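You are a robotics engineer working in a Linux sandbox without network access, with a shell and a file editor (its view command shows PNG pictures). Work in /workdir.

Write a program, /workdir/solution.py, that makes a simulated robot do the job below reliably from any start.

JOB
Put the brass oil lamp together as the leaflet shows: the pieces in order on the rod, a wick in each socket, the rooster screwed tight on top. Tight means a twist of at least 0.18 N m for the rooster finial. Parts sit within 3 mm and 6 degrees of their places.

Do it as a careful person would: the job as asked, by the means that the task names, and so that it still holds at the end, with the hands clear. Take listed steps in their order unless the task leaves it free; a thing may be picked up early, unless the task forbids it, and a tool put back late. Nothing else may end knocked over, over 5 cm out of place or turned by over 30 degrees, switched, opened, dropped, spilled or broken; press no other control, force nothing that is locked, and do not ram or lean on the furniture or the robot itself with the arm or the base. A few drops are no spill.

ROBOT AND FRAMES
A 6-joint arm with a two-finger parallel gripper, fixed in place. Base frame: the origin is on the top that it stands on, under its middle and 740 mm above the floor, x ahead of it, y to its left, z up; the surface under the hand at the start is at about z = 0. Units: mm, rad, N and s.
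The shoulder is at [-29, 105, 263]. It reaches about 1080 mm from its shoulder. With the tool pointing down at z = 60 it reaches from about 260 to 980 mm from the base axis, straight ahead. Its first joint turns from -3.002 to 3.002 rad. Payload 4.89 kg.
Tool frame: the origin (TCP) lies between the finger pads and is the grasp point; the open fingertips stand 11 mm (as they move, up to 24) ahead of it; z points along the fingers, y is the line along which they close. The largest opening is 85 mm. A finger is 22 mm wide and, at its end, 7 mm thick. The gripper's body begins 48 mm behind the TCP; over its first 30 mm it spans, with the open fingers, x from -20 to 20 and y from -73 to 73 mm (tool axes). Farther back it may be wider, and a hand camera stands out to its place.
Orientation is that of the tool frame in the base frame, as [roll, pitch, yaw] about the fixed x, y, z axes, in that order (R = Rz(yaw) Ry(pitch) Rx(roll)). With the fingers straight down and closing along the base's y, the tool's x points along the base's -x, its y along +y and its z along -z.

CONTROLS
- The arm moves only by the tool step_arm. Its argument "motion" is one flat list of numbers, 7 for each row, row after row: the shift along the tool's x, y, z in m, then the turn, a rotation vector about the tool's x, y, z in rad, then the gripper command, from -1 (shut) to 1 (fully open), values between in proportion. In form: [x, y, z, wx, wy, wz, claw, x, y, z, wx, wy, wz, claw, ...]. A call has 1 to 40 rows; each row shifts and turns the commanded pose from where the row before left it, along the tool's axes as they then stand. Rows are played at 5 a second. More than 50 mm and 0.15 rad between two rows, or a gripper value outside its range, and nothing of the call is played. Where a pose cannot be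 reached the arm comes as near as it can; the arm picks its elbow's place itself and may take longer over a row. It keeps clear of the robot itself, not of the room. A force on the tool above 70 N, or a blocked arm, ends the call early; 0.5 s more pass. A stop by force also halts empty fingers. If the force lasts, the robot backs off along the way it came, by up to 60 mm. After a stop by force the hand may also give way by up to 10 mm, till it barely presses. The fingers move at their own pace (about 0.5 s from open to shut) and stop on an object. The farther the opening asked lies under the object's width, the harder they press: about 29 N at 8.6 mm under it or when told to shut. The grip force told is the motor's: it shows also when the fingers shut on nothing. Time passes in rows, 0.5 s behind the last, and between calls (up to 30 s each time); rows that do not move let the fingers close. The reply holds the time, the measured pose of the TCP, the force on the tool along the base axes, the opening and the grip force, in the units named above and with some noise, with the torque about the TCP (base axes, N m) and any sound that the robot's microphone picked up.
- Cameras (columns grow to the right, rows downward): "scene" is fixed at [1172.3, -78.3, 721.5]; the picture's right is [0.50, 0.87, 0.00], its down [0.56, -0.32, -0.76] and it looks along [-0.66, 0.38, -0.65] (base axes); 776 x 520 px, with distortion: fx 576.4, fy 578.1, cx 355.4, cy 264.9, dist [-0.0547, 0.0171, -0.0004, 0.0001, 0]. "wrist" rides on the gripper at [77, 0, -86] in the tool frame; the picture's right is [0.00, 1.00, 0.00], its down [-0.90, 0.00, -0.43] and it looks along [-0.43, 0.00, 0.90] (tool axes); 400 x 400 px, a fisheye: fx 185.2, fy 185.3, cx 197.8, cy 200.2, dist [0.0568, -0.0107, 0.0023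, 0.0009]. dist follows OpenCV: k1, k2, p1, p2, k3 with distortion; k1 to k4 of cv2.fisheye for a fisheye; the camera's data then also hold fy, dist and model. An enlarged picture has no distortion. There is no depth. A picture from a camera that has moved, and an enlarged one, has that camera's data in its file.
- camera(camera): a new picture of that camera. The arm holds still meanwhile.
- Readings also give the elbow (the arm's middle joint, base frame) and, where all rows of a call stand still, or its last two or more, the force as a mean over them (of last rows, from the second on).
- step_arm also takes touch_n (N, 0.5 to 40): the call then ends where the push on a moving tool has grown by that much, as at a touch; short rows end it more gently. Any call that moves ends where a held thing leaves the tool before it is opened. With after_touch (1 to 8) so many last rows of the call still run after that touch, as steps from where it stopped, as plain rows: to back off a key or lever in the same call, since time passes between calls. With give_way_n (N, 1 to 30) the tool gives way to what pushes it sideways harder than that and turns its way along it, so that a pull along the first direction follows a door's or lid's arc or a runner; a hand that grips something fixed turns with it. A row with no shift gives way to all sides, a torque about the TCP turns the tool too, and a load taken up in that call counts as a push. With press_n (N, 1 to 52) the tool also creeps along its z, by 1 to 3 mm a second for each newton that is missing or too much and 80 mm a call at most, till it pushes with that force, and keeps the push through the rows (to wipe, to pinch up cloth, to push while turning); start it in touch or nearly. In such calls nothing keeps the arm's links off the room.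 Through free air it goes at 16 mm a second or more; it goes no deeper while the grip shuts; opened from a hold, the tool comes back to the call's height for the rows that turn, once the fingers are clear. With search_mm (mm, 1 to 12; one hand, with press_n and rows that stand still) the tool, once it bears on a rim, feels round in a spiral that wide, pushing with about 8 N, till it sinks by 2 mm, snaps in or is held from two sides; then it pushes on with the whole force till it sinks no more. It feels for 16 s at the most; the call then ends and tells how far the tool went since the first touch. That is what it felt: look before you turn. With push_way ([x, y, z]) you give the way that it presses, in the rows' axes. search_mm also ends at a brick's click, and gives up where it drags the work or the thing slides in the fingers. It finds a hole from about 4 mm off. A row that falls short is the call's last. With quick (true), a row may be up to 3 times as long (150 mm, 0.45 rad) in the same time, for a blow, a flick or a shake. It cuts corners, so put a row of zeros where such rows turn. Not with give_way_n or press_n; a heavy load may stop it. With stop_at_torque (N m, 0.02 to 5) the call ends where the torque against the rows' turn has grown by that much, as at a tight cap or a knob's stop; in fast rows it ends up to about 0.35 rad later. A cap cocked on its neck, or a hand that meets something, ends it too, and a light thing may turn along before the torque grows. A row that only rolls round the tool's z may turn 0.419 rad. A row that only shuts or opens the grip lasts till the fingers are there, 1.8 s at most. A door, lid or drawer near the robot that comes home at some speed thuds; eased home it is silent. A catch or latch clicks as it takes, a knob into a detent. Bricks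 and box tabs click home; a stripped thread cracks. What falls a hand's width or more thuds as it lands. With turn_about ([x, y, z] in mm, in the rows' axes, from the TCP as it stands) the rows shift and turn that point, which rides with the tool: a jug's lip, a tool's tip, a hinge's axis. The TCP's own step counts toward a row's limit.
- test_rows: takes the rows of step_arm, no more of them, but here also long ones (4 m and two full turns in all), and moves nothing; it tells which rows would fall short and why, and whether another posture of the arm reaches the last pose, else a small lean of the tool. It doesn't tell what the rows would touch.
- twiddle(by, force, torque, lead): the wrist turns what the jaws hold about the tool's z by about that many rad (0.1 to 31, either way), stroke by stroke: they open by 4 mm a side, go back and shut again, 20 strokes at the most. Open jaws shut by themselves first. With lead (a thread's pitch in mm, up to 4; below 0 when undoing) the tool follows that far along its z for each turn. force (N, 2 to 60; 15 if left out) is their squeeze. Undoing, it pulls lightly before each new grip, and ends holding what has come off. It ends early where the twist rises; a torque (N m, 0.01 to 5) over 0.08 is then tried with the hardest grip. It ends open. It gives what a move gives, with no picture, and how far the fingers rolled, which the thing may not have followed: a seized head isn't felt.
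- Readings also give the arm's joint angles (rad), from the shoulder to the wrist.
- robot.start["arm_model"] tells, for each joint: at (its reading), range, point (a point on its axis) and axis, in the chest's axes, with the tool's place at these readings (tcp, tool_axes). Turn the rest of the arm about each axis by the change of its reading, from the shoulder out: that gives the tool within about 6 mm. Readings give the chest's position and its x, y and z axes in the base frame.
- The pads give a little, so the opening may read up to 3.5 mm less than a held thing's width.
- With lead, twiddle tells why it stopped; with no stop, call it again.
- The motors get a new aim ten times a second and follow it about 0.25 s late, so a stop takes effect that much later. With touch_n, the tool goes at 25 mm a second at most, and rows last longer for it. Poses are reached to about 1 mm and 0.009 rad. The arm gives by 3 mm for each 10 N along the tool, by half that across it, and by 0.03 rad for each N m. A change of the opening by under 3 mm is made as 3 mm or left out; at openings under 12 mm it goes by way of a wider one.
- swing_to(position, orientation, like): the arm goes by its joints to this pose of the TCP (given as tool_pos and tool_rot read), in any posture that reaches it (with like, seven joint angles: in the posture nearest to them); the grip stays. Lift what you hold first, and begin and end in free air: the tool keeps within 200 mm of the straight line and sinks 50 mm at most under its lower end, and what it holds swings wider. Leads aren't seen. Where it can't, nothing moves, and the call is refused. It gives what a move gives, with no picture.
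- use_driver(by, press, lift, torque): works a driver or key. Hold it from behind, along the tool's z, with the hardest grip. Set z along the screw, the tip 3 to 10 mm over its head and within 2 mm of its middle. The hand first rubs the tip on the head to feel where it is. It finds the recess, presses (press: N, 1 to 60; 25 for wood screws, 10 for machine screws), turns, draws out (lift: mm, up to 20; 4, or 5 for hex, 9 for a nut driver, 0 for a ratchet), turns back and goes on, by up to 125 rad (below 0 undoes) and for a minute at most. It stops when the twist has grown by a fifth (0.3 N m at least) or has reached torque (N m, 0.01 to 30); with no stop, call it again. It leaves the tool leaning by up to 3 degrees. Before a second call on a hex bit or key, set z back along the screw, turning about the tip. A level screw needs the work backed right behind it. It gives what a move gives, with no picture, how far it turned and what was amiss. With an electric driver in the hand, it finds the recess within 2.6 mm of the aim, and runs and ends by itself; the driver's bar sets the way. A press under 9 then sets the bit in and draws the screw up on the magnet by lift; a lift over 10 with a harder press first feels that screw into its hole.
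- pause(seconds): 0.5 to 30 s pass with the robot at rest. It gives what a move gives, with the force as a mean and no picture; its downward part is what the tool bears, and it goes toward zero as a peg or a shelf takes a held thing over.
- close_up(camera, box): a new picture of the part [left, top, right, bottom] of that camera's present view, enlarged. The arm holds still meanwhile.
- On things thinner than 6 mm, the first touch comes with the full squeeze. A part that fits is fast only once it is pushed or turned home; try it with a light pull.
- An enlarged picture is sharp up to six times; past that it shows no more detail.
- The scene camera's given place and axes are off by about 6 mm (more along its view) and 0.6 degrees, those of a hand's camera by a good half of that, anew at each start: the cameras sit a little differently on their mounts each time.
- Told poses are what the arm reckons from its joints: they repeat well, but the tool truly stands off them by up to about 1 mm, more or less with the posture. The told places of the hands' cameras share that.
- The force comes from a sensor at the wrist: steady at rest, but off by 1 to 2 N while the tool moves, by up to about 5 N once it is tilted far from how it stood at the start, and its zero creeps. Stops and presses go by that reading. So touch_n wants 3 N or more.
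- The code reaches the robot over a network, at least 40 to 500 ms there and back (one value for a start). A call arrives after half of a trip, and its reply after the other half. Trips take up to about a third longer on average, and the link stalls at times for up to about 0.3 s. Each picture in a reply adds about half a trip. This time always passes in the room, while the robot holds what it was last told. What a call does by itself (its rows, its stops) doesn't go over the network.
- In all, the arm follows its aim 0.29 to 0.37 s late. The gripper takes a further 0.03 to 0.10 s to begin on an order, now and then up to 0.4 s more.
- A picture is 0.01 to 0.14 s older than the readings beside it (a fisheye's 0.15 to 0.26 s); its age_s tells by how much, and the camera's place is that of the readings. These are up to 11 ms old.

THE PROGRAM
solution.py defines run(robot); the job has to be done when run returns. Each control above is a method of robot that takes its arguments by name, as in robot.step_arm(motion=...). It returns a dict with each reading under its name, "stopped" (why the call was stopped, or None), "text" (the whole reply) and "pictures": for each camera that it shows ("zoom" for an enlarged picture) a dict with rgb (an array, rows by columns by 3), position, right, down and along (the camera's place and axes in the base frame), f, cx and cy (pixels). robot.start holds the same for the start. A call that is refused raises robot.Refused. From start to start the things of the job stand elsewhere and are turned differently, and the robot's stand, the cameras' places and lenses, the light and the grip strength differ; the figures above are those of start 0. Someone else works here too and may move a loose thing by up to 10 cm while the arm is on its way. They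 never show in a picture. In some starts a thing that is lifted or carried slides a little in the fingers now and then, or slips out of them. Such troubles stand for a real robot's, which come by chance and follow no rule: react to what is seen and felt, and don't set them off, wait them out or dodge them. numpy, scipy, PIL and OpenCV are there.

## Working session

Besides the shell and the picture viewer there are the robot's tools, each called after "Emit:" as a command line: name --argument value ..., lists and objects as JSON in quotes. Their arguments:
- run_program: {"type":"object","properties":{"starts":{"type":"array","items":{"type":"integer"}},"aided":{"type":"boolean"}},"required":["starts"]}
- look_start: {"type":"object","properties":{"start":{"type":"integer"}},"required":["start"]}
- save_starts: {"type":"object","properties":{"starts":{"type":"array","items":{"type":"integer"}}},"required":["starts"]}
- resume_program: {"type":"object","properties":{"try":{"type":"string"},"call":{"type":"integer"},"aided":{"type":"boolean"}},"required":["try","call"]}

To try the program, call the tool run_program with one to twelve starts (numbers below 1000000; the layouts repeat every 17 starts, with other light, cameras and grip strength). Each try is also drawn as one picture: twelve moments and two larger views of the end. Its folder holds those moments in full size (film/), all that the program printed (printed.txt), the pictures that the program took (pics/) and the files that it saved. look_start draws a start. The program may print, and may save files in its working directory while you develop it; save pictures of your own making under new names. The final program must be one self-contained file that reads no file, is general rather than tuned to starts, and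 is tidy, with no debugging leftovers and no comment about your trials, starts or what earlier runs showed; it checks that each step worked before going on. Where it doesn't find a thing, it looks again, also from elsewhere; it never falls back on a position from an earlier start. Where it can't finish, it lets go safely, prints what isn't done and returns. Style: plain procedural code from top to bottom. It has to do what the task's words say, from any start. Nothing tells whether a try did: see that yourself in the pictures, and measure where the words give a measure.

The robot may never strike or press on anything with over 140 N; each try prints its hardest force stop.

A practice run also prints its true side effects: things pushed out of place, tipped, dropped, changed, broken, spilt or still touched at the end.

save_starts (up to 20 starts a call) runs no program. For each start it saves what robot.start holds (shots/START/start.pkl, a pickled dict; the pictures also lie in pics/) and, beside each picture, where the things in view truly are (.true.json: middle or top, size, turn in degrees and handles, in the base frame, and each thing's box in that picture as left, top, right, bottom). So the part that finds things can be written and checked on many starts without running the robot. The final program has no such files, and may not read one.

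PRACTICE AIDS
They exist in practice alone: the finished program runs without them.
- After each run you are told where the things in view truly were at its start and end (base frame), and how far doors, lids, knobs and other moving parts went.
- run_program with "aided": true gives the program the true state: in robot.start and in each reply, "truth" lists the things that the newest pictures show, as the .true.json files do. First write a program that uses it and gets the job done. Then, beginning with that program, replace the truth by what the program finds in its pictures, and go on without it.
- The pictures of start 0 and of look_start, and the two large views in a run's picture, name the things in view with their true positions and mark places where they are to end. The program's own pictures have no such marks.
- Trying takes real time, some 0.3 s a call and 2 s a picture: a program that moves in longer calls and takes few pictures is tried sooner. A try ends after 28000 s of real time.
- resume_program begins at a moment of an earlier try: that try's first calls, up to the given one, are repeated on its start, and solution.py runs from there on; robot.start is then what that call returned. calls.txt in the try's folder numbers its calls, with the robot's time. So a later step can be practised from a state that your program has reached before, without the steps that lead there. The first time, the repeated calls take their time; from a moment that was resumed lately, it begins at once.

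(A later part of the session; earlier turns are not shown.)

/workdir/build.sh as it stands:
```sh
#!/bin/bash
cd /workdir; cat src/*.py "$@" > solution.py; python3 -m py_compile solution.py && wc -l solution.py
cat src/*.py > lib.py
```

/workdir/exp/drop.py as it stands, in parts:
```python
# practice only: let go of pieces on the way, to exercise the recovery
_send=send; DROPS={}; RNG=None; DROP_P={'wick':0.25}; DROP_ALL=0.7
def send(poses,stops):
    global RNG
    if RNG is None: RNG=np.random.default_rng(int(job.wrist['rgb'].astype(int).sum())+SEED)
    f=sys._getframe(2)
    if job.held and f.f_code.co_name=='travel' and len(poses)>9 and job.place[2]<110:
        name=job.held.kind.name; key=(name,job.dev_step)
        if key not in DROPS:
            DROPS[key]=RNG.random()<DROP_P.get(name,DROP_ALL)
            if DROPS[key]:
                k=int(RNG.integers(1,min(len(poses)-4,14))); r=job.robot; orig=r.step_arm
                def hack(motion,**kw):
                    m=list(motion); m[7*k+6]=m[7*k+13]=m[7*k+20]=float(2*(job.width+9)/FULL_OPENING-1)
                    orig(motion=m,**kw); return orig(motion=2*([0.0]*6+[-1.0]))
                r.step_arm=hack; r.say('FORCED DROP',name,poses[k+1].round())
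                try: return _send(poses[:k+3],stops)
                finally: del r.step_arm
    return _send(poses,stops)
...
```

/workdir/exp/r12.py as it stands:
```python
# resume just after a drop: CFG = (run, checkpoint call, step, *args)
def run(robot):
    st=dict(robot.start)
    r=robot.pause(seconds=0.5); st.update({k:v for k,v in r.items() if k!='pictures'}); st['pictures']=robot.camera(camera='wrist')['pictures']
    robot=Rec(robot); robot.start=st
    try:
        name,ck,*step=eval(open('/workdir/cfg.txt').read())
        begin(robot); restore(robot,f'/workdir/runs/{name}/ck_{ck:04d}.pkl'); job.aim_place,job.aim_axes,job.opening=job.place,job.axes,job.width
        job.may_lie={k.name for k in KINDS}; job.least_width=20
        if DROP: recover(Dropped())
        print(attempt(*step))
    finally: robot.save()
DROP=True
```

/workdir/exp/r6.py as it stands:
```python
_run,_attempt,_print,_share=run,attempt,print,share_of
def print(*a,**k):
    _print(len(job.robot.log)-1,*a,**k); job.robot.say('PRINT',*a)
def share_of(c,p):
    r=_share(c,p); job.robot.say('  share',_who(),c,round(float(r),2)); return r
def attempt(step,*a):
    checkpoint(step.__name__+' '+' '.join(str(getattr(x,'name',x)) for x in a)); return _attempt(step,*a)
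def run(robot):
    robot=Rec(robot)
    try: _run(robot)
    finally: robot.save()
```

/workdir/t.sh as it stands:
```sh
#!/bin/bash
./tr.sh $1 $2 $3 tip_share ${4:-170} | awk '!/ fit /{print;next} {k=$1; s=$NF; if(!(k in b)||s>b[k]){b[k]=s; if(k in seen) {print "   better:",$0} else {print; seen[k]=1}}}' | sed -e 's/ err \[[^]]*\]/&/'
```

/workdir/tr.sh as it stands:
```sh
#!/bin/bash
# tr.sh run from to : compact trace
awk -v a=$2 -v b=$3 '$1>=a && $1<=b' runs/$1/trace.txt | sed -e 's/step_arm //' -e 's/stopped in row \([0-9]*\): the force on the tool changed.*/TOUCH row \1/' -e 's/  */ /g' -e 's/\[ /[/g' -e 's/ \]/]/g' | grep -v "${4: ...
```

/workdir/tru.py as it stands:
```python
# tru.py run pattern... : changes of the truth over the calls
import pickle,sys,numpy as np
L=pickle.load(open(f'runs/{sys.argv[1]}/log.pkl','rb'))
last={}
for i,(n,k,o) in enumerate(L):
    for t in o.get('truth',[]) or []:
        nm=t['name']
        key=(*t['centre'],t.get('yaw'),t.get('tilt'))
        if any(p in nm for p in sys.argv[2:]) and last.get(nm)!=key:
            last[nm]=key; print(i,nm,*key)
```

```bash
cd /workdir; R=042_start30011; ./t.sh $R 0 90 | grep -v "share\|rec scene\|settle" | cut -c1-150 | head -70; python3 tru.py $R rooster | head -30
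```

```text
0 RESUMED ELSEWHERE [377.32 167.66 -178.19]
1 grip<recover t 778.7 n 2 [539.8 718.2 100.4] err [0. -0.1 0.] F [-1.5 1.3 1.1] T [-0.22 -0.09 -0.16] w 36.7 
2 recover<run t 782.2 n 9 [539.5 718. 160.3] err [-0.3 -0.3 -0.1] F [-1. 0.3 0.8] T [-0.1 -0.03 -0.07] w 36.7 
3 travel<park t 787.8 n 24 [690.6 105.5 399.8] err [-0.5 -0.9 -0.2] F [-0.2 0. -0.1] T [-0.07 0.02 0.] w 36.7 
7 travel<inspect t 796.6 n 27 [591.5 789. 142.8] err [-0.1 0.1 -0.3] F [-0.9 0.3 0.5] T [0.02 -0.07 0.01] w 85.0 
8 rec wrist rooster [592.9 781. 12.7] 0.67
9 travel<go_down_to t 798.8 n 3 [596.2 786.1 143.1] err [0. -0.6 -0.] F [-0.6 0.3 0.3] T [-0.07 -0.13 -0.01] w 85.0 
10 go_down_to<pinch t 803.4 n 5 [596.4 786.3 57.7] err [0.2 -0.4 -0.4] F [-0.3 0.2 0.9] T [-0.05 -0.01 0.02] w 85.0 
15 grip<pinch t 811.3 n 2 [600.2 787.3 35.8] err [4.2 0.6 12.5] F [1.8 0.2 14.7] T [0.14 0.53 -0.15] w 45.7 
16 pinch<pick_up t 813.7 n 8 [596.1 785.7 44.4] err [0.1 -1. -0.9] F [-0.6 -0.2 -0.8] T [0.01 -0.08 0.] w 16.6 
17 grip<recover t 815.1 n 2 [596.3 785.8 44.7] err [0.3 -0.9 -0.6] F [-0.7 -0.1 0.2] T [-0.01 -0.11 -0.02] w 40.0 
18 recover<attempt t 818.7 n 9 [595.9 786.3 104.9] err [-0.1 -0.4 -0.4] F [-1. 0.1 -0.] T [-0.04 -0.14 -0.04] w 40.0 
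19 travel<park t 824.9 n 27 [690.1 106.1 399.3] err [-1. -0.3 -0.7] F [-0.3 0. -0.1] T [-0.07 -0.02 0.01] w 40.0 
23 travel<inspect t 833.4 n 27 [588.1 794.5 142.5] err [-0.1 -0.5 -0.6] F [-0.6 0.2 0.4] T [-0.06 -0.05 0.02] w 85.3 
24 rec wrist rooster [589.5 787.2 12.7] 0.65
25 travel<go_down_to t 835.6 n 3 [593.3 793.1 142.6] err [0.4 0.2 -0.5] F [-0.9 -0. 0.6] T [0. -0.12 0.] w 85.3 
26 go_down_to<pinch t 840.2 n 5 [593.2 793.2 57.3] err [0.3 0.3 -0.8] F [-0.5 -0.1 0.8] T [-0.02 -0.06 0.01] w 85.3 
31 grip<pinch t 848.6 n 2 [595.1 793.6 33.7] err [2.8 0.2 9.6] F [-0.1 -1.8 13.6] T [0.02 0.12 0.01] w 43.6 
32 pinch<pick_up t 850.9 n 8 [593. 793.2 45.3] err [0.7 -0.2 -0.8] F [-0.5 0. -1.2] T [-0.04 -0.07 -0.01] w 43.6 
33 travel<put_down t 853.8 n 10 [525.6 606.5 102.6] err [0. -0.1 -1.3] F [-0.7 -0.6 -1.] T [-0.01 -0.04 0.01] w 43.6 
34 put_down<pick_up t 855.1 n 3 [526.1 606.7 67.9] err [0.5 0.1 -1.] F [-0.3 -0.2 -0.5] T [-0.02 -0.03 0.] w 43.6 
35 put_down<pick_up t 857.3 n 5 [526.3 606.8 45.5] err [0.7 0.2 -0.4] F [-0.7 0.3 -0.3] T [-0.1 -0.1 0.01] w 43.6 
36 put_down<pick_up t 860.2 n 19 [526.6 606.7 34.] err [1. 0.1 12.1] F [-0.5 -0.2 1.] T [0. -0.01 0.] w 43.6 TOUCH row 11
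37 grip<let_go t 861.5 n 2 [526.5 606.8 33.9] err [0.9 0.2 -0.1] F [-0.4 -0. 0.8] T [-0.05 -0.04 0.01] w 56.2 
38 let_go<put_down t 863.6 n 6 [521.8 599.1 78.1] err [0.7 0.1 -0.] F [-0.7 -0.1 0.4] T [-0.01 -0.05 -0.01] w 56.2 
39 travel<inspect t 867.8 n 17 [512.7 605. 149.6] err [0.1 0.4 0.3] F [-0.7 0.9 -0.9] T [-0.13 -0.08 -0.11] w 42.1 
40 rec wrist rooster [527.8 602.1 12.7] 0.62
41 travel<go_down_to t 869.6 n 3 [519.2 606.3 148.8] err [-0.2 -0.3 -0.1] F [-1.1 1.4 -0.] T [-0.21 -0.06 -0.13] w 42.1 
42 go_down_to<grasp t 874.2 n 5 [520.5 606.9 63.7] err [1.1 0.3 -0.2] F [-0.9 0.9 0.] T [-0.11 -0.1 -0.06] w 42.1 
48 grasp<pick_up t 882.3 n 3 [520.5 606.7 28.5] err [0.7 -0.1 -0.5] F [-0.8 1. 0.2] T [-0.11 -0.06 -0.07] w 42.1 
49 grip<grasp t 883.7 n 2 [520.6 606.8 28.5] err [0.8 0. -0.5] F [-0.7 1.2 0.] T [-0.14 -0.14 -0.07] w 25.9 
50 grasp<pick_up t 885.5 n 5 [520.6 606.5 51.2] err [0.8 -0.3 0.2] F [-1. 1.1 -1.8] T [-0.17 -0.17 -0.09] w 25.9 
52 travel<put_down t 893.6 n 34 [508. 611.8 94.9] err [1.1 0.2 -0.2] F [-0.5 1.4 -2.] T [-0.18 -0.08 -0.19] w 25.9 
53 put_down<pick_up t 894.9 n 3 [507.8 611.6 59.4] err [0.9 0. -0.7] F [-0.7 1.7 -2.4] T [-0.16 -0.11 -0.14] w 25.9 
55 put_down<pick_up t 897.5 n 5 [508.3 611.4 36.5] err [1.6 -0.2 -0.5] F [-1.1 1.1 -1.9] T [-0.12 -0.11 -0.07] w 25.9 
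56 put_down<pick_up t 900.4 n 18 [507.9 612.2 24.7] err [1.2 0.6 11.7] F [-0.9 1.3 -0.1] T [-0.17 -0.16 -0.12] w 25.9 TOUCH row 11
57 grip<let_go t 901.7 n 2 [507.9 612.2 24.7] err [1.2 0.6 0.] F [-0.9 1.2 -0.6] T [-0.19 -0.18 -0.08] w 38.5 
58 let_go<put_down t 903.7 n 6 [478.7 636.1 49.] err [1. 0. 0.1] F [-0.6 0.9 -1.5] T [-0.17 -0.18 -0.1] w 38.5 
59 travel<inspect t 908.5 n 20 [522.8 601.5 167.2] err [1.1 0.4 -0.4] F [-0.5 0.2 0.] T [-0.01 -0.11 0.01] w 26.3 
60 rec wrist rooster [520.8 600.4 16.3] 0.7
61 travel<go_down_to t 910.3 n 3 [521.7 601.1 167.1] err [1.3 1.1 -0.4] F [-0.3 0. -0.4] T [-0.01 -0.02 0.] w 26.3 
62 go_down_to<grasp t 914.8 n 5 [521.1 600.8 82.6] err [0.7 0.8 0.1] F [-0.5 0.3 0.4] T [-0.04 -0.11 0.02] w 26.3 
68 grip<grasp t 922.8 n 2 [520.4 600.4 47.9] err [1. 0.4 -0.4] F [-0.4 0.5 0.5] T [-0.08 -0.03 0.01] w 10.1 
69 grasp<pick_up t 924.6 n 5 [520.3 600.3 70.] err [0.9 0.3 -0.3] F [-0.5 0.3 -1.6] T [-0.04 -0.09 0.01] w 10.1 
71 travel<start_rooster t 932.4 n 32 [164.8 552.5 331.2] err [1.4 -0.3 0.2] F [-0.4 0.3 -1.2] T [-0.02 -0.04 0.01] w 10.1 
73 locate_cone<start_rooster t 934.7 n 5 [143.7 577.3 310.4] err [0.8 0. -0.5] F [-0.4 0.2 -1.3] T [0. -0.02 0.] w 10.1 
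75 locate_cone<start_rooster t 937.3 n 7 [185.7 528.8 310.5] err [1.4 0.3 -0.4] F [-0.6 0.3 -1.3] T [-0.1 -0.12 0.] w 10.1 
81 start_rooster<attempt t 946.9 n 24 [164.7 554. 289.4] err [-0.2 -0.3 13.] F [-2.7 0.5 -1.3] T [-0.11 0.06 0.02] w 10.1 TOUCH row 10
82 screw<thread_catches t 955.3 n 38 [161.9 553.6 287.4] err [0.9 0.4 0.] F [-3.4 -0.3 -2.8] T [-0.08 0.18 0.04] w 10.1 
83 thread_catches<start_rooster t 956.7 n 13 [161.9 553.5 287.4] err [0.9 0.3 -10.] F [-0.9 -0.1 -4.] T [-0.02 -0.07 0.02] w 10.1 TOUCH row 4
84 grip<release_rooster t 958.3 n 2 [162. 553.7 287.8] err [1. 0.5 0.4] F [-0.6 0.3 -0.5] T [-0.06 -0.07 0.02] w 72.7 
0 rooster finial 581.0 792.0 10.0 45.0 99
15 rooster finial 589.0 790.0 10.0 47.0 101
16 rooster finial 575.0 795.0 11.0 59.0 99
17 rooster finial 576.0 795.0 10.0 58.0 99
31 rooster finial 584.0 795.0 10.0 58.0 99
32 rooster finial 582.0 794.0 21.0 58.0 99
33 rooster finial 515.0 607.0 79.0 58.0 99
34 rooster finial 515.0 608.0 44.0 58.0 99
35 rooster finial 515.0 608.0 21.0 58.0 99
36 rooster finial 515.0 608.0 10.0 59.0 99
37 rooster finial 515.0 607.0 10.0 59.0 99
49 rooster finial 515.0 607.0 10.0 60.0 99
50 rooster finial 515.0 607.0 32.0 60.0 99
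52 rooster finial 523.0 602.0 102.0 -133.0 2
53 rooster finial 523.0 602.0 67.0 -133.0 2
55 rooster finial 523.0 601.0 44.0 -133.0 2
56 rooster finial 523.0 602.0 32.0 -133.0 2
57 rooster finial 523.0 602.0 32.0 -133.0 0
68 rooster finial 522.0 602.0 32.0 -133.0 0
69 rooster finial 522.0 602.0 54.0 -133.0 0
71 rooster finial 163.0 551.0 311.0 41.0 1
73 rooster finial 142.0 575.0 291.0 41.0 1
75 rooster finial 184.0 527.0 291.0 41.0 1
77 rooster finial 165.0 552.0 291.0 41.0 1
78 rooster finial 164.0 553.0 284.0 41.0 1
79 rooster finial 164.0 553.0 280.0 41.0 2
80 rooster finial 163.0 552.0 277.0 41.0 1
81 rooster finial 163.0 552.0 270.0 41.0 1
82 rooster finial 165.0 553.0 268.0 160.0 0
```

```bash
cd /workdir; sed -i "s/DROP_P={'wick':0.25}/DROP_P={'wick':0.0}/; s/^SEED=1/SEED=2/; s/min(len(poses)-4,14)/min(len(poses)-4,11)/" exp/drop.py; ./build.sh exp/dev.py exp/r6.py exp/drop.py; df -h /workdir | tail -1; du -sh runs
```

```text
1964 solution.py
/dev/vda        252G   27G   55G  34% /
26G	runs
```

Emit:
run_program --starts '[3021,3022,3023,3024,3025,3026,3027,3028,3029,3030,3031,3032]' --aided true

```text
start 3021: the program ran to its end; ended at 923 s after 555 calls; force stops 0; side effects: lamp cone was dropped, not set down; lamp waist was dropped, not set down; lamp dish was dropped, not set down; lamp ball was dropped, not set down; picture: runs/043_start3021/film.png
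truly, at the start (base frame, mm): oil lamp foot middle [584.0, -197.0, 119.0], turned -43.0 degrees; tall baluster middle [381.0, -274.0, 24.0], turned 108.0 degrees; flat lamp collar middle [868.0, -234.0, 7.0], turned -168.0 degrees; large oil dish middle [430.0, -54.0, 14.0], turned 86.0 degrees; ball bead middle [560.0, -322.0, 13.0], turned -127.0 degrees; waisted baluster middle [688.0, -394.0, 16.0], turned 28.0 degrees; small oil dish middle [752.0, -564.0, 12.0], turned -49.0 degrees; cone bead middle [428.0, -414.0, 10.0], turned 17.0 degrees; lamp wick middle [912.0, -423.0, 18.0], turned 15.0 degrees; lamp wick middle [913.0, -291.0, 18.0], turned 55.0 degrees; lamp wick middle [658.0, -317.0, 18.0], turned 174.0 degrees; lamp wick middle [639.0, -379.0, 18.0], turned -5.0 degrees; lamp wick middle [681.0, -280.0, 18.0], turned 7.0 degrees; rooster finial middle [680.0, -486.0, 10.0], turned 121.0 degrees; wick rack middle [792.0, -269.0, 7.0], turned -45.0 degrees; lamp leaflet middle [537.0, 202.0, 133.0], turned -53.0 degrees
truly, at the end (base frame, mm): oil lamp foot middle [584.0, -197.0, 119.0], turned -43.0 degrees; tall baluster middle [585.0, -197.0, 64.0], turned 74.0 degrees; large oil dish middle [590.0, -198.0, 115.0], turned 82.0 degrees; ball bead middle [584.0, -197.0, 141.0], turned 103.0 degrees; waisted baluster middle [584.0, -197.0, 170.0], turned -125.0 degrees; small oil dish middle [581.0, -199.0, 198.0], turned -61.0 degrees; cone bead middle [584.0, -197.0, 219.0], turned 48.0 degrees; lamp wick middle [553.0, -167.0, 123.0], turned 0.0 degrees; lamp wick middle [603.0, -158.0, 123.0], turned -92.0 degrees; lamp wick middle [547.0, -218.0, 123.0], turned 122.0 degrees; lamp wick middle [592.0, -239.0, 123.0], turned 113.0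 degrees; lamp wick middle [627.0, -202.0, 123.0], turned 97.0 degrees; rooster finial middle [584.0, -198.0, 268.0], turned 60.0 degrees; wick rack middle [792.0, -269.0, 7.0], turned -45.0 degrees; lamp leaflet middle [537.0, 202.0, 133.0], turned -53.0 degrees
DONE; drops 6

start 3022: the program ran to its end; ended at 1115 s after 591 calls; force stops 0; side effects: none; picture: runs/043_start3022/film.png
truly, at the start (base frame, mm): oil lamp foot middle [219.0, 493.0, 119.0], turned 112.0 degrees; tall baluster middle [128.0, 243.0, 24.0], turned -159.0 degrees; flat lamp collar middle [333.0, 388.0, 7.0], turned 73.0 degrees; large oil dish middle [-13.0, 420.0, 14.0], turned -129.0 degrees; ball bead middle [309.0, 267.0, 13.0], turned 83.0 degrees; waisted baluster middle [438.0, 485.0, 16.0], turned -135.0 degrees; small oil dish middle [603.0, 670.0, 12.0], turned 96.0 degrees; cone bead middle [-98.0, 310.0, 10.0], turned 79.0 degrees; lamp wick middle [240.0, 798.0, 18.0], turned 161.0 degrees; lamp wick middle [414.0, 714.0, 18.0], turned -24.0 degrees; lamp wick middle [455.0, 430.0, 18.0], turned 142.0 degrees; lamp wick middle [477.0, 790.0, 18.0], turned -179.0 degrees; lamp wick middle [498.0, 498.0, 18.0], turned 80.0 degrees; rooster finial middle [398.0, 601.0, 10.0], turned 172.0 degrees
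truly, at the end (base frame, mm): oil lamp foot middle [219.0, 493.0, 119.0], turned 112.0 degrees; tall baluster middle [219.0, 494.0, 64.0], turned -49.0 degrees; large oil dish middle [222.0, 498.0, 115.0], turned 150.0 degrees; ball bead middle [219.0, 493.0, 141.0], turned 164.0 degrees; waisted baluster middle [219.0, 493.0, 170.0], turned -58.0 degrees; small oil dish middle [223.0, 493.0, 198.0], turned 79.0 degrees; cone bead middle [219.0, 493.0, 219.0], turned -4.0 degrees; lamp wick middle [191.0, 525.0, 123.0], turned -17.0 degrees; lamp wick middle [262.0, 485.0, 123.0], turned 84.0 degrees; lamp wick middle [224.0, 451.0, 123.0], turned 138.0 degrees; lamp wick middle [180.0, 476.0, 123.0], turned 145.0 degrees; lamp wick middle [241.0, 531.0, 123.0], turned -67.0 degrees; rooster finial middle [218.0, 494.0, 268.0], turned -28.0 degrees; wick rack middle [304.0, 757.0, 7.0], turned 45.0 degrees; lamp leaflet middle [-158.0, 554.0, 133.0], turned 45.0 degrees
DONE; drops 4

start 3023: the program ran to its end; ended at 1133 s after 728 calls; force stops 0; side effects: none; picture: runs/043_start3023/film.png
truly, at the start (base frame, mm): oil lamp foot middle [298.0, -536.0, 119.0], turned 178.0 degrees; tall baluster middle [226.0, -372.0, 24.0], turned 161.0 degrees; flat lamp collar middle [28.0, -625.0, 7.0], turned -127.0 degrees; large oil dish middle [401.0, -272.0, 14.0], turned 90.0 degrees; ball bead middle [244.0, -309.0, 13.0], turned 85.0 degrees; waisted baluster middle [399.0, -404.0, 16.0], turned 113.0 degrees; small oil dish middle [599.0, -700.0, 12.0], turned 164.0 degrees; cone bead middle [228.0, -101.0, 10.0], turned -107.0 degrees; lamp wick middle [345.0, -423.0, 18.0], turned 121.0 degrees; lamp wick middle [321.0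, -686.0, 18.0], turned -145.0 degrees; lamp wick middle [544.0, -609.0, 18.0], turned -40.0 degrees; lamp wick middle [481.0, -616.0, 18.0], turned 142.0 degrees; lamp wick middle [181.0, -625.0, 18.0], turned -88.0 degrees; rooster finial middle [432.0, -544.0, 10.0], turned -126.0 degrees; lamp leaflet middle [603.0, -217.0, 133.0], turned -88.0 degrees
truly, at the end (base frame, mm): oil lamp foot middle [159.0, -513.0, 119.0], turned -172.0 degrees; tall baluster middle [159.0, -513.0, 64.0], turned 142.0 degrees; flat lamp collar middle [159.0, -513.0, 95.0], turned 21.0 degrees; large oil dish middle [401.0, -272.0, 14.0], turned 90.0 degrees; ball bead middle [244.0, -309.0, 13.0], turned 85.0 degrees; waisted baluster middle [399.0, -404.0, 16.0], turned 113.0 degrees; small oil dish middle [599.0, -700.0, 12.0], turned 164.0 degrees; cone bead middle [228.0, -101.0, 10.0], turned -107.0 degrees; lamp wick middle [345.0, -423.0, 18.0], turned 121.0 degrees; lamp wick middle [321.0, -686.0, 18.0], turned -145.0 degrees; lamp wick middle [544.0, -609.0, 18.0], turned -40.0 degrees; lamp wick middle [481.0, -616.0, 18.0], turned 142.0 degrees; lamp wick middle [181.0, -625.0, 18.0], turned -88.0 degrees; rooster finial middle [432.0, -544.0, 10.0], turned -126.0 degrees
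215 the hand camera does not find the large dish.
288 the hand camera does not find the large dish.
361 the hand camera does not find the large dish.
434 the hand camera does not find the large dish.
507 the hand camera does not find the large dish.
580 the hand camera does not find the large dish.
653 the hand camera does not find the large dish.
726 the hand camera does not find the large dish.
728 Not done: put the large dish on the rod; stand a wick in socket 1; stand a

start 3024: the program ran to its end; ended at 1026 s after 547 calls; force stops 0; side effects: none; picture: runs/043_start3024/film.png
truly, at the start (base frame, mm): oil lamp foot middle [311.0, -459.0, 119.0], turned 91.0 degrees; tall baluster middle [97.0, -395.0, 24.0], turned -8.0 degrees; flat lamp collar middle [246.0, -609.0, 7.0], turned -168.0 degrees; large oil dish middle [337.0, -179.0, 14.0], turned 109.0 degrees; ball bead middle [178.0, -412.0, 13.0], turned -52.0 degrees; waisted baluster middle [443.0, -476.0, 16.0], turned -101.0 degrees; small oil dish middle [279.0, -800.0, 12.0], turned -136.0 degrees; cone bead middle [149.0, -630.0, 10.0], turned -19.0 degrees; lamp wick middle [477.0, -416.0, 18.0], turned 149.0 degrees; lamp wick middle [105.0, -694.0, 18.0], turned 92.0 degrees; lamp wick middle [363.0, -361.0, 18.0], turned 135.0 degrees; lamp wick middle [595.0, -581.0, 18.0], turned 74.0 degrees; lamp wick middle [366.0, -709.0, 18.0], turned -149.0 degrees; rooster finial middle [41.0, -673.0, 10.0], turned -81.0 degrees
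truly, at the end (base frame, mm): oil lamp foot middle [311.0, -459.0, 119.0], turned 91.0 degrees; tall baluster middle [311.0, -459.0, 64.0], turned 96.0 degrees; large oil dish middle [312.0, -465.0, 115.0], turned 2.0 degrees; ball bead middle [178.0, -412.0, 13.0], turned -52.0 degrees; waisted baluster middle [443.0, -476.0, 16.0], turned -101.0 degrees; small oil dish middle [279.0, -800.0, 12.0], turned -136.0 degrees; cone bead middle [149.0, -630.0, 10.0], turned -19.0 degrees; lamp wick middle [248.0, -483.0, 123.0], turned 118.0 degrees; lamp wick middle [286.0, -467.0, 116.0], turned -83.0 degrees; lamp wick middle [353.0, -471.0, 123.0], turned 49.0 degrees; lamp wick middle [336.0, -423.0, 123.0], turned -100.0 degrees; lamp wick middle [286.0, -425.0, 123.0], turned -19.0 degrees; rooster finial middle [41.0, -673.0, 10.0], turned -81.0 degrees; lamp leaflet middle [542.0, -174.0, 133.0], turned -89.0 degrees
91 the tall baluster is not seen in its place on the rod.
290 the wick is not seen in its socket.
303 the wick is not between the open fingers.
358 the wick does not go into its socket.
421 the wick is not seen in its socket.
443 the hand has no room to reach the wick.
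459 the hand has no room to reach the wick.
513 the hand has no room to take the wick.
545 the hand has no room to take the wick.
547 Not done: stand a wick in socket 4; stand a wick in socket 5; put the ball

start 3025: the program ran to its end; ended at 1245 s after 579 calls; force stops 0; side effects: none; picture: runs/043_start3025/film.png
truly, at the start (base frame, mm): oil lamp foot middle [230.0, 580.0, 119.0], turned 46.0 degrees; tall baluster middle [367.0, 461.0, 24.0], turned -143.0 degrees; flat lamp collar middle [467.0, 452.0, 7.0], turned -169.0 degrees; large oil dish middle [16.0, 379.0, 14.0], turned 25.0 degrees; ball bead middle [301.0, 342.0, 13.0], turned -28.0 degrees; waisted baluster middle [112.0, 527.0, 16.0], turned -75.0 degrees; small oil dish middle [255.0, 922.0, 12.0], turned 140.0 degrees; cone bead middle [178.0, 301.0, 10.0], turned 31.0 degrees; lamp wick middle [60.0, 599.0, 18.0], turned 139.0 degrees; lamp wick middle [42.0, 660.0, 18.0], turned 46.0 degrees; lamp wick middle [212.0, 463.0, 18.0], turned 33.0 degrees; lamp wick middle [329.0, 618.0, 18.0], turned -159.0 degrees; lamp wick middle [541.0, 739.0, 18.0], turned -142.0 degrees; rooster finial middle [363.0, 766.0, 10.0], turned 176.0 degrees; lamp leaflet middle [-258.0, 496.0, 133.0], turned 39.0 degrees
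truly, at the end (base frame, mm): oil lamp foot middle [230.0, 579.0, 119.0], turned 46.0 degrees; tall baluster middle [230.0, 580.0, 64.0], turned -133.0 degrees; large oil dish middle [225.0, 576.0, 115.0], turned -54.0 degrees; ball bead middle [230.0, 579.0, 141.0], turned -160.0 degrees; waisted baluster middle [230.0, 579.0, 170.0], turned -43.0 degrees; small oil dish middle [255.0, 922.0, 12.0], turned 140.0 degrees; lamp wick middle [243.0, 538.0, 123.0], turned 147.0 degrees; lamp wick middle [272.0, 579.0, 123.0], turned 99.0 degrees; lamp wick middle [205.0, 594.0, 118.0], turned 172.0 degrees; lamp wick middle [242.0, 620.0, 123.0], turned -130.0 degrees; lamp wick middle [195.0, 554.0, 123.0], turned -148.0 degrees; rooster finial middle [363.0, 766.0, 10.0], turned 176.0 degrees
457 the hand has no room to reach the wick.
471 the hand has no room to take the wick.
478 the hand has no room to reach the wick.
509 the hand has no room to reach the wick.
520 the hand has no room to reach the wick.
533 the hand has no room to reach the wick.
566 the hand has no room to reach the wick.
577 the hand has no room to take the wick.
579 Not done: see to the wick in socket 3; see to the wick in socket 4; see to

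start 3026: the program ran to its end; ended at 1012 s after 609 calls; force stops 0; side effects: lamp cone was dropped, not set down; lamp dish was dropped, not set down; lamp bowl was dropped, not set down; picture: runs/043_start3026/film.png
truly, at the start (base frame, mm): oil lamp foot middle [500.0, 315.0, 119.0], turned 0.0 degrees; tall baluster middle [328.0, 290.0, 24.0], turned -16.0 degrees; flat lamp collar middle [457.0, 438.0, 7.0], turned 156.0 degrees; large oil dish middle [244.0, 412.0, 14.0], turned 85.0 degrees; ball bead middle [330.0, 58.0, 13.0], turned -45.0 degrees; waisted baluster middle [319.0, 147.0, 16.0], turned 93.0 degrees; small oil dish middle [856.0, 320.0, 12.0], turned -18.0 degrees; cone bead middle [215.0, 234.0, 10.0], turned 146.0 degrees; lamp wick middle [618.0, 201.0, 18.0], turned 31.0 degrees; lamp wick middle [721.0, 227.0, 18.0], turned 145.0 degrees; lamp wick middle [520.0, 166.0, 18.0], turned -19.0 degrees; lamp wick middle [547.0, 200.0, 18.0], turned 159.0 degrees; lamp wick middle [654.0, 311.0, 18.0], turned -144.0 degrees; rooster finial middle [562.0, 569.0, 10.0], turned 91.0 degrees; lamp leaflet middle [230.0, 604.0, 133.0], turned 0.0 degrees
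truly, at the end (base frame, mm): oil lamp foot middle [500.0, 315.0, 119.0], turned 0.0 degrees; tall baluster middle [499.0, 315.0, 64.0], turned 27.0 degrees; large oil dish middle [504.0, 312.0, 115.0], turned 53.0 degrees; ball bead middle [499.0, 314.0, 141.0], turned -105.0 degrees; waisted baluster middle [499.0, 315.0, 170.0], turned 121.0 degrees; small oil dish middle [496.0, 315.0, 198.0], turned -91.0 degrees; cone bead middle [499.0, 315.0, 219.0], turned -154.0 degrees; lamp wick middle [533.0, 290.0, 123.0], turned 96.0 degrees; lamp wick middle [487.0, 356.0, 123.0], turned 43.0 degrees; lamp wick middle [534.0, 340.0, 123.0], turned 146.0 degrees; lamp wick middle [456.0, 315.0, 123.0], turned 87.0 degrees; lamp wick middle [486.0, 275.0, 123.0], turned 148.0 degrees; rooster finial middle [500.0, 314.0, 268.0], turned 116.0 degrees; wick rack middle [700.0, 420.0, 7.0], turned 0.0 degrees; lamp leaflet middle [230.0, 604.0, 133.0], turned 0.0 degrees
DONE; drops 6

start 3027: the program ran to its end; ended at 1298 s after 558 calls; force stops 0; side effects: none; picture: runs/043_start3027/film.png
truly, at the start (base frame, mm): oil lamp foot middle [572.0, -283.0, 119.0], turned -47.0 degrees; tall baluster middle [406.0, -141.0, 24.0], turned 37.0 degrees; flat lamp collar middle [609.0, -532.0, 7.0], turned -107.0 degrees; large oil dish middle [427.0, 67.0, 14.0], turned -51.0 degrees; ball bead middle [476.0, -98.0, 13.0], turned -118.0 degrees; waisted baluster middle [760.0, -501.0, 16.0], turned 15.0 degrees; small oil dish middle [838.0, -434.0, 12.0], turned -51.0 degrees; cone bead middle [339.0, -56.0, 10.0], turned 103.0 degrees; lamp wick middle [730.0, -437.0, 18.0], turned 126.0 degrees; lamp wick middle [644.0, -166.0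, 18.0], turned 22.0 degrees; lamp wick middle [772.0, -320.0, 18.0], turned 160.0 degrees; lamp wick middle [652.0, -340.0, 18.0], turned 55.0 degrees; lamp wick middle [506.0, -443.0, 18.0], turned -73.0 degrees; rooster finial middle [388.0, -359.0, 10.0], turned -62.0 degrees; wick rack middle [792.0, -269.0, 7.0], turned -45.0 degrees
truly, at the end (base frame, mm): oil lamp foot middle [571.0, -282.0, 119.0], turned -47.0 degrees; tall baluster middle [571.0, -282.0, 64.0], turned -53.0 degrees; large oil dish middle [570.0, -287.0, 115.0], turned -16.0 degrees; ball bead middle [546.0, -227.0, 126.0], turned -164.0 degrees; waisted baluster middle [760.0, -501.0, 16.0], turned 15.0 degrees; small oil dish middle [838.0, -434.0, 12.0], turned -51.0 degrees; cone bead middle [339.0, -56.0, 10.0], turned 103.0 degrees; lamp wick middle [559.0, -250.0, 123.0], turned 170.0 degrees; lamp wick middle [556.0, -317.0, 126.0], turned -179.0 degrees; lamp wick middle [605.0, -255.0, 123.0], turned 157.0 degrees; lamp wick middle [528.0, -283.0, 123.0], turned -102.0 degrees; lamp wick middle [604.0, -300.0, 126.0], turned 76.0 degrees; rooster finial middle [388.0, -359.0, 10.0], turned -62.0 degrees
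380 no ball bead is to be seen.
408 no ball bead is to be seen.
436 no ball bead is to be seen.
471 no ball bead is to be seen.
514 no ball bead is to be seen.
528 the hand has no room to reach the ball bead.
556 no ball bead is to be seen.
558 Not done: put the ball bead on the rod; put the waisted baluster on the rod

start 3028: the program ran to its end; ended at 846 s after 487 calls; force stops 0; side effects: lamp ball was dropped, not set down; lamp dish was dropped, not set down; lamp waist was dropped, not set down; picture: runs/043_start3028/film.png
truly, at the start (base frame, mm): oil lamp foot middle [460.0, 349.0, 119.0], turned -17.0 degrees; tall baluster middle [563.0, 102.0, 24.0], turned 107.0 degrees; flat lamp collar middle [615.0, 553.0, 7.0], turned 21.0 degrees; large oil dish middle [247.0, 332.0, 14.0], turned 6.0 degrees; ball bead middle [363.0, 79.0, 13.0], turned -50.0 degrees; waisted baluster middle [686.0, 538.0, 16.0], turned 175.0 degrees; small oil dish middle [921.0, 457.0, 12.0], turned 152.0 degrees; cone bead middle [375.0, 150.0, 10.0], turned -72.0 degrees; lamp wick middle [532.0, 514.0, 18.0], turned 144.0 degrees; lamp wick middle [510.0, 156.0, 18.0], turned -160.0 degrees; lamp wick middle [748.0, 317.0, 18.0], turned 165.0 degrees; lamp wick middle [655.0, 482.0, 18.0], turned 31.0 degrees; lamp wick middle [613.0, 107.0, 18.0], turned -63.0 degrees; rooster finial middle [498.0, 215.0, 10.0], turned 74.0 degrees; lamp leaflet middle [255.0, 598.0, 133.0], turned 2.0 degrees
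truly, at the end (base frame, mm): oil lamp foot middle [460.0, 349.0, 119.0], turned -17.0 degrees; tall baluster middle [460.0, 349.0, 64.0], turned 139.0 degrees; large oil dish middle [455.0, 347.0, 115.0], turned -66.0 degrees; ball bead middle [460.0, 349.0, 141.0], turned 116.0 degrees; waisted baluster middle [694.0, 449.0, 21.0], turned -71.0 degrees; small oil dish middle [921.0, 457.0, 12.0], turned 152.0 degrees; cone bead middle [375.0, 150.0, 10.0], turned -72.0 degrees; lamp wick middle [482.0, 387.0, 123.0], turned -155.0 degrees; lamp wick middle [502.0, 341.0, 123.0], turned 108.0 degrees; lamp wick middle [432.0, 381.0, 123.0], turned 89.0 degrees; lamp wick middle [465.0, 307.0, 123.0], turned 46.0 degrees; lamp wick middle [421.0, 332.0, 123.0], turned -49.0 degrees; rooster finial middle [493.0, 208.0, 10.0], turned 54.0 degrees
320 the ball bead is not between the open fingers.
419 the hand has no room to take the waisted baluster.
430 the hand has no room to reach the waisted baluster.
441 the hand has no room to reach the waisted baluster.
452 the hand has no room to reach the waisted baluster.
463 the hand has no room to take the waisted baluster.
474 the hand has no room to reach the waisted baluster.
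485 the hand has no room to reach the waisted baluster.
487 Not done: put the waisted baluster on the rod; see to the wick in socket 1;

start 3029: the program ran to its end; ended at 1369 s after 697 calls; force stops 0; side effects: none; picture: runs/043_start3029/film.png
truly, at the start (base frame, mm): oil lamp foot middle [420.0, 108.0, 119.0], turned 177.0 degrees; tall baluster middle [352.0, 425.0, 24.0], turned 13.0 degrees; flat lamp collar middle [461.0, 266.0, 7.0], turned 23.0 degrees; large oil dish middle [218.0, 385.0, 14.0], turned 5.0 degrees; ball bead middle [260.0, 199.0, 13.0], turned 67.0 degrees; waisted baluster middle [584.0, 271.0, 16.0], turned -149.0 degrees; small oil dish middle [638.0, 167.0, 12.0], turned 175.0 degrees; cone bead middle [187.0, 215.0, 10.0], turned 4.0 degrees; lamp wick middle [673.0, 346.0, 18.0], turned 22.0 degrees; lamp wick middle [450.0, 445.0, 18.0], turned 0.0 degrees; lamp wick middle [838.0, 260.0, 18.0], turned -2.0 degrees; lamp wick middle [613.0, 366.0, 18.0], turned -176.0 degrees; lamp wick middle [760.0, 600.0, 18.0], turned 160.0 degrees; rooster finial middle [378.0, 281.0, 10.0], turned 71.0 degrees; lamp leaflet middle [246.0, 592.0, 133.0], turned 5.0 degrees; wick rack middle [650.0, 420.0, 7.0], turned 0.0 degrees
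truly, at the end (base frame, mm): oil lamp foot middle [420.0, 106.0, 119.0], turned 176.0 degrees; tall baluster middle [420.0, 106.0, 64.0], turned -133.0 degrees; large oil dish middle [426.0, 106.0, 115.0], turned 90.0 degrees; ball bead middle [420.0, 106.0, 141.0], turned -179.0 degrees; waisted baluster middle [420.0, 106.0, 170.0], turned 133.0 degrees; small oil dish middle [421.0, 109.0, 198.0], turned 162.0 degrees; cone bead middle [420.0, 106.0, 219.0], turned -47.0 degrees; lamp wick middle [386.0, 131.0, 123.0], turned -98.0 degrees; lamp wick middle [434.0, 147.0, 123.0], turned -155.0 degrees; lamp wick middle [385.0, 81.0, 123.0], turned 40.0 degrees; lamp wick middle [464.0, 106.0, 123.0], turned 103.0 degrees; lamp wick middle [434.0, 65.0, 123.0], turned -132.0 degrees; rooster finial middle [420.0, 105.0, 268.0], turned 90.0 degrees
DONE; drops 5

start 3030: the program ran to its end; ended at 1277 s after 661 calls; force stops 0; side effects: lamp vase was dropped, not set down; lamp ball was dropped, not set down; lamp cone was dropped, not set down; picture: runs/043_start3030/film.png
truly, at the start (base frame, mm): oil lamp foot middle [612.0, -185.0, 119.0], turned -41.0 degrees; tall baluster middle [500.0, -358.0, 24.0], turned 35.0 degrees; flat lamp collar middle [708.0, -588.0, 7.0], turned 106.0 degrees; large oil dish middle [359.0, 39.0, 14.0], turned 82.0 degrees; ball bead middle [428.0, -161.0, 13.0], turned -89.0 degrees; waisted baluster middle [875.0, -226.0, 16.0], turned 50.0 degrees; small oil dish middle [868.0, -517.0, 12.0], turned 59.0 degrees; cone bead middle [578.0, -65.0, 10.0], turned 39.0 degrees; lamp wick middle [769.0, -488.0, 18.0], turned 79.0 degrees; lamp wick middle [873.0, -408.0, 18.0], turned 175.0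 degrees; lamp wick middle [641.0, -66.0, 18.0], turned -43.0 degrees; lamp wick middle [731.0, -476.0, 18.0], turned 41.0 degrees; lamp wick middle [685.0, -298.0, 18.0], turned 155.0 degrees; rooster finial middle [896.0, -127.0, 10.0], turned -41.0 degrees
truly, at the end (base frame, mm): oil lamp foot middle [612.0, -185.0, 119.0], turned -41.0 degrees; tall baluster middle [613.0, -186.0, 64.0], turned -87.0 degrees; flat lamp collar middle [612.0, -185.0, 95.0], turned 92.0 degrees; large oil dish middle [608.0, -189.0, 115.0], turned -49.0 degrees; ball bead middle [612.0, -185.0, 141.0], turned -52.0 degrees; waisted baluster middle [612.0, -186.0, 170.0], turned 0.0 degrees; small oil dish middle [615.0, -185.0, 198.0], turned 95.0 degrees; cone bead middle [612.0, -185.0, 219.0], turned 92.0 degrees; lamp wick middle [576.0, -163.0, 123.0], turned 76.0 degrees; lamp wick middle [580.0, -214.0, 123.0], turned -129.0 degrees; lamp wick middle [628.0, -225.0, 123.0], turned 120.0 degrees; lamp wick middle [655.0, -182.0, 123.0], turned -114.0 degrees; rooster finial middle [773.0, -212.0, 10.0], turned -128.0 degrees
180 the large dish is not between the open fingers.
579 the hand has no room to reach the rooster.
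661 Not done: start the rooster on the thread; screw the rooster down; turn the

start 3031: the program ran to its end; ended at 1333 s after 748 calls; force stops 0; side effects: lamp cone was dropped, not set down; lamp ball was dropped, not set down; lamp waist was dropped, not set down; lamp collar was dropped, not set down; picture: runs/043_start3031/film.png
truly, at the start (base frame, mm): oil lamp foot middle [258.0, -525.0, 119.0], turned -74.0 degrees; tall baluster middle [231.0, -394.0, 24.0], turned -108.0 degrees; flat lamp collar middle [108.0, -677.0, 7.0], turned -4.0 degrees; large oil dish middle [368.0, -166.0, 14.0], turned 116.0 degrees; ball bead middle [143.0, -299.0, 13.0], turned 17.0 degrees; waisted baluster middle [496.0, -536.0, 16.0], turned -57.0 degrees; small oil dish middle [195.0, -797.0, 12.0], turned 158.0 degrees; cone bead middle [133.0, -361.0, 10.0], turned 154.0 degrees; lamp wick middle [594.0, -708.0, 18.0], turned -71.0 degrees; lamp wick middle [484.0, -700.0, 18.0], turned -23.0 degrees; lamp wick middle [292.0, -691.0, 18.0], turned -166.0 degrees; lamp wick middle [493.0, -818.0, 18.0], turned 10.0 degrees; lamp wick middle [389.0, -899.0, 18.0], turned 164.0 degrees; rooster finial middle [45.0, -577.0, 10.0], turned 2.0 degrees; lamp leaflet middle [588.0, -190.0, 133.0], turned -90.0 degrees
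truly, at the end (base frame, mm): oil lamp foot middle [258.0, -525.0, 119.0], turned -74.0 degrees; large oil dish middle [263.0, -522.0, 115.0], turned 117.0 degrees; ball bead middle [258.0, -524.0, 141.0], turned 93.0 degrees; waisted baluster middle [258.0, -525.0, 170.0], turned 1.0 degrees; small oil dish middle [261.0, -523.0, 198.0], turned 118.0 degrees; cone bead middle [258.0, -524.0, 219.0], turned -166.0 degrees; lamp wick middle [251.0, -482.0, 123.0], turned -82.0 degrees; lamp wick middle [297.0, -504.0, 123.0], turned 164.0 degrees; lamp wick middle [289.0, -554.0, 123.0], turned -71.0 degrees; lamp wick middle [216.0, -518.0, 123.0], turned 2.0 degrees; lamp wick middle [239.0, -563.0, 123.0], turned -84.0 degrees; rooster finial middle [260.0, -525.0, 268.0], turned -169.0 degrees; wick rack middle [420.0, -700.0, 7.0], turned -90.0 degrees
DONE; drops 7

start 3032: the program ran to its end; ended at 1546 s after 802 calls; force stops 0; side effects: lamp waist was dropped, not set down; lamp collar was dropped, not set down; lamp dish was dropped, not set down; lamp ball was dropped, not set down; lamp vase was dropped, not set down; picture: runs/043_start3032/film.png
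truly, at the start (base frame, mm): oil lamp foot middle [163.0, 554.0, 119.0], turned -33.0 degrees; tall baluster middle [172.0, 385.0, 24.0], turned -82.0 degrees; flat lamp collar middle [314.0, 746.0, 7.0], turned -117.0 degrees; large oil dish middle [-1.0, 363.0, 14.0], turned 39.0 degrees; ball bead middle [241.0, 449.0, 13.0], turned -151.0 degrees; waisted baluster middle [336.0, 662.0, 16.0], turned 35.0 degrees; small oil dish middle [85.0, 887.0, 12.0], turned -44.0 degrees; cone bead middle [368.0, 501.0, 10.0], turned -130.0 degrees; lamp wick middle [266.0, 511.0, 18.0], turned 160.0 degrees; lamp wick middle [118.0, 658.0, 18.0], turned 61.0 degrees; lamp wick middle [-11.0, 532.0, 18.0], turned -79.0 degrees; lamp wick middle [53.0, 650.0, 18.0], turned 156.0 degrees; lamp wick middle [320.0, 905.0, 18.0], turned -165.0 degrees; rooster finial middle [538.0, 724.0, 10.0], turned -79.0 degrees; wick rack middle [198.0, 792.0, 7.0], turned 45.0 degrees
truly, at the end (base frame, mm): oil lamp foot middle [163.0, 551.0, 119.0], turned -33.0 degrees; large oil dish middle [160.0, 546.0, 115.0], turned -34.0 degrees; ball bead middle [163.0, 551.0, 141.0], turned 111.0 degrees; waisted baluster middle [163.0, 550.0, 170.0], turned 162.0 degrees; small oil dish middle [85.0, 887.0, 12.0], turned -44.0 degrees; cone bead middle [369.0, 501.0, 10.0], turned -131.0 degrees; lamp wick middle [161.0, 594.0, 123.0], turned -77.0 degrees; lamp wick middle [203.0, 566.0, 123.0], turned -19.0 degrees; lamp wick middle [189.0, 517.0, 123.0], turned -45.0 degrees; lamp wick middle [132.0, 564.0, 121.0], turned -154.0 degrees; lamp wick middle [144.0, 514.0, 125.0], turned 179.0 degrees; rooster finial middle [538.0, 724.0, 10.0], turned -79.0 degrees
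333 the wick is not between the open fingers.
576 the hand has no room to reach the wick.
602 the hand has no room to reach the wick.
657 the hand has no room to take the wick.
664 the hand has no room to reach the wick.
685 the hand has no room to take the wick.
716 the hand has no room to take the wick.
744 the hand has no room to reach the wick.
800 the hand has no room to reach the wick.
802 Not done: see to the wick in socket 3; see to the wick in socket 4; see to
```

```bash
cd /workdir && R=043_start3023; grep -E "PRINT|FORCED|CHECKPOINT" runs/$R/trace.txt | cut -c1-100| head -14; python3 tru.py $R foot | head -20; ./t.sh $R 138 175 | grep -v "share" | cut -c1-120 | head -50
```

```text
0 CHECKPOINT look_round 
28 CHECKPOINT make_room 
28 CHECKPOINT mount tall baluster
61 CHECKPOINT mount flat collar
75 FORCED DROP flat collar [ 195. -550.  292.    2.    1.]
77 PRINT Trouble: the flat collar has slipped out of the fingers.
143 CHECKPOINT mount large dish
215 PRINT Trouble: the hand camera does not find the large dish.
288 PRINT Trouble: the hand camera does not find the large dish.
361 PRINT Trouble: the hand camera does not find the large dish.
434 PRINT Trouble: the hand camera does not find the large dish.
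507 PRINT Trouble: the hand camera does not find the large dish.
580 PRINT Trouble: the hand camera does not find the large dish.
653 PRINT Trouble: the hand camera does not find the large dish.
0 oil lamp foot 298.0 -536.0 119.0 178.0 0
14 oil lamp foot 260.0 -483.0 119.0 177.0 0
57 oil lamp foot 261.0 -482.0 119.0 177.0 0
92 oil lamp foot 159.0 -513.0 119.0 -172.0 0
138 thread_on<mount t 280.1 n 8 [162.6 -506.3 254.5] err [0. -1.1 -0.9] F [-1. -1.9 0.] T [0.02 0.11 -0.08] w 45.6 
139 lower<set_on_stack t 286.8 n 29 [162.3 -506. 122.2] err [0. -0.5 0.8] F [-1.7 -2.5 0.3] T [0.11 0.07 -0.07] w 45.6 
140 lower<set_on_stack t 289.3 n 8 [162.5 -506.3 113.5] err [0.2 -0.8 0.1] F [0.1 -0.6 0.4] T [0.12 -0.02 -0.02] w 45.6 
141 grip<let_go t 290.9 n 2 [162.4 -506.1 113.4] err [0.1 -0.6 -0.] F [0.5 -0.4 0.7] T [0.12 0.03 -0.06] w 58.4 
142 let_go<lower t 293.0 n 6 [176.5 -482.1 148.5] err [0.3 -0.3 -0.5] F [0.6 -0.5 0.3] T [0.16 0.04 -0.08] w 58.4 
143 CHECKPOINT mount large dish
144 travel<park t 299.9 n 26 [424.2 110.1 399.9] err [0.6 -0.4 -0.1] F [0. 0.4 0.3] T [0. 0.07 0.] w 58.0 
146 rec scene lamp [120.7 -461.6 49.1] 0.63
146 rec scene wick [146.2 -572.9 11.6] 0.53
147 rec scene large dish [351.1 -213.3 14.7] 0.67
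147 rec scene waisted baluster [357.4 -346.9 15.9] 0.84
147 rec scene ball bead [201.5 -253.5 13.] 0.54
147 rec scene wick [304. -366.2 11.6] 0.59
148 rec scene small dish [559. -641.7 11.7] 0.83
148 rec scene wick [442.2 -557.3 11.6] 0.93
148 rec scene wick [503.5 -549.1 11.6] 0.85
149 rec scene rooster [403.2 -496.6 12.7] 0.67
149 rec scene waisted baluster [357.2 -347. 15.9] 0.83
149 rec scene wick [442.2 -557.2 11.6] 0.92
149 rec scene wick [303.8 -366.2 11.6] 0.83
149 rec scene wick [503.6 -548.9 11.6] 0.79
150 rec scene cone bead [181.2 -42.4 9.3] 0.81
150 rec scene ball bead [201.6 -253.6 13.] 0.74
151 rec scene ball bead [201.4 -253.3 13.] 0.81
151 rec scene wick [303.7 -366.1 11.6] 0.87
152 rec scene waisted baluster [357.2 -347. 15.9] 0.81
152 rec scene wick [303.8 -366.2 11.6] 0.93
153 rec scene wick [285.1 -631.6 11.6] 0.8
154 travel<inspect t 312.1 n 15 [346.8 -219.4 150.8] err [0.5 -0.4 -0.6] F [0.3 -0.2 0.9] T [-0.11 0.17 0.03] w 42.0 
155 rec wrist large dish [394.7 -272.4 14.7] 0.67
155 rec wrist cone bead [227.8 -101.5 9.3] 0.56
156 travel<park t 316.9 n 15 [423.8 109.6 399.9] err [0.2 -0.9 -0.1] F [-0.1 0.7 0.4] T [-0.03 0.05 -0.01] w 42.0 
158 rec scene lamp [120.7 -461.6 49.1] 0.65
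158 rec scene wick [146. -573.1 11.6] 0.61
159 rec scene large dish [351. -213.3 14.7] 0.68
159 rec scene waisted baluster [357.1 -347. 15.9] 0.79
160 rec scene small dish [559. -641.7 11.7] 0.85
160 rec scene wick [442.2 -557.2 11.6] 0.92
160 rec scene wick [503.6 -549. 11.6] 0.85
161 rec scene rooster [403.3 -496.6 12.7] 0.66
161 rec scene waisted baluster [357.2 -347. 15.9] 0.83
161 rec scene wick [442.3 -557.2 11.6] 0.79
161 rec scene wick [303.9 -366.1 11.6] 0.85
161 rec scene wick [503.6 -548.8 11.6] 0.86
162 rec scene cone bead [181.3 -42.5 9.3] 0.78
163 rec scene ball bead [201.4 -253.4 13.] 0.8
163 rec scene wick [303.7 -366.1 11.6] 0.75
164 rec scene waisted baluster [357.2 -347. 15.9] 0.8
164 rec scene wick [303.8 -366.3 11.6] 0.91
165 rec scene wick [285.1 -631.6 11.6] 0.73
```

```bash
cd /workdir && R=043_start3024; grep -E "PRINT|FORCED|CHECKPOINT" runs/$R/trace.txt | cut -c1-100| head -30; python3 tru.py $R foot "large oil" | tail -22
```

```text
0 CHECKPOINT look_round 
31 CHECKPOINT make_room 
31 CHECKPOINT mount tall baluster
43 FORCED DROP tall baluster [ 162. -424.  177.    1.    1.]
45 PRINT Trouble: the tall baluster has slipped out of the fingers.
91 PRINT Trouble: the tall baluster is not seen in its place on the rod.
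94 CHECKPOINT mount flat collar
107 FORCED DROP flat collar [ 267. -520.  309.    2.    1.]
109 PRINT Trouble: the flat collar has slipped out of the fingers.
153 CHECKPOINT mount large dish
183 CHECKPOINT set_wick 0
208 CHECKPOINT set_wick 1
233 CHECKPOINT set_wick 2
262 CHECKPOINT set_wick 3
290 PRINT Trouble: the wick is not seen in its socket.
303 PRINT Trouble: the wick is not between the open fingers.
358 PRINT Trouble: the wick does not go into its socket.
421 PRINT Trouble: the wick is not seen in its socket.
443 PRINT Trouble: the hand has no room to reach the wick.
459 PRINT Trouble: the hand has no room to reach the wick.
513 PRINT Trouble: the hand has no room to take the wick.
545 PRINT Trouble: the hand has no room to take the wick.
547 PRINT Not done: stand a wick in socket 4; stand a wick in socket 5; put the ball bead on the rod
174 large oil dish 311.0 -465.0 273.0 5.0 0
175 large oil dish 312.0 -465.0 265.0 5.0 0
176 large oil dish 312.0 -465.0 260.0 5.0 0
177 large oil dish 312.0 -465.0 258.0 5.0 0
178 large oil dish 312.0 -465.0 244.0 5.0 1
179 large oil dish 312.0 -465.0 122.0 4.0 0
180 large oil dish 311.0 -465.0 115.0 4.0 0
205 large oil dish 312.0 -465.0 115.0 4.0 0
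206 large oil dish 311.0 -465.0 115.0 4.0 0
230 large oil dish 312.0 -464.0 115.0 4.0 0
255 large oil dish 311.0 -464.0 115.0 3.0 0
257 large oil dish 312.0 -465.0 115.0 3.0 2
258 large oil dish 312.0 -465.0 115.0 3.0 0
259 large oil dish 312.0 -465.0 115.0 2.0 1
260 large oil dish 312.0 -465.0 115.0 2.0 0
284 large oil dish 312.0 -465.0 115.0 3.0 2
285 large oil dish 312.0 -465.0 115.0 3.0 0
397 large oil dish 312.0 -465.0 115.0 2.0 0
413 large oil dish 312.0 -465.0 115.0 2.0 2
414 large oil dish 312.0 -465.0 115.0 2.0 0
415 large oil dish 312.0 -465.0 115.0 2.0 2
416 large oil dish 312.0 -465.0 115.0 2.0 0
```

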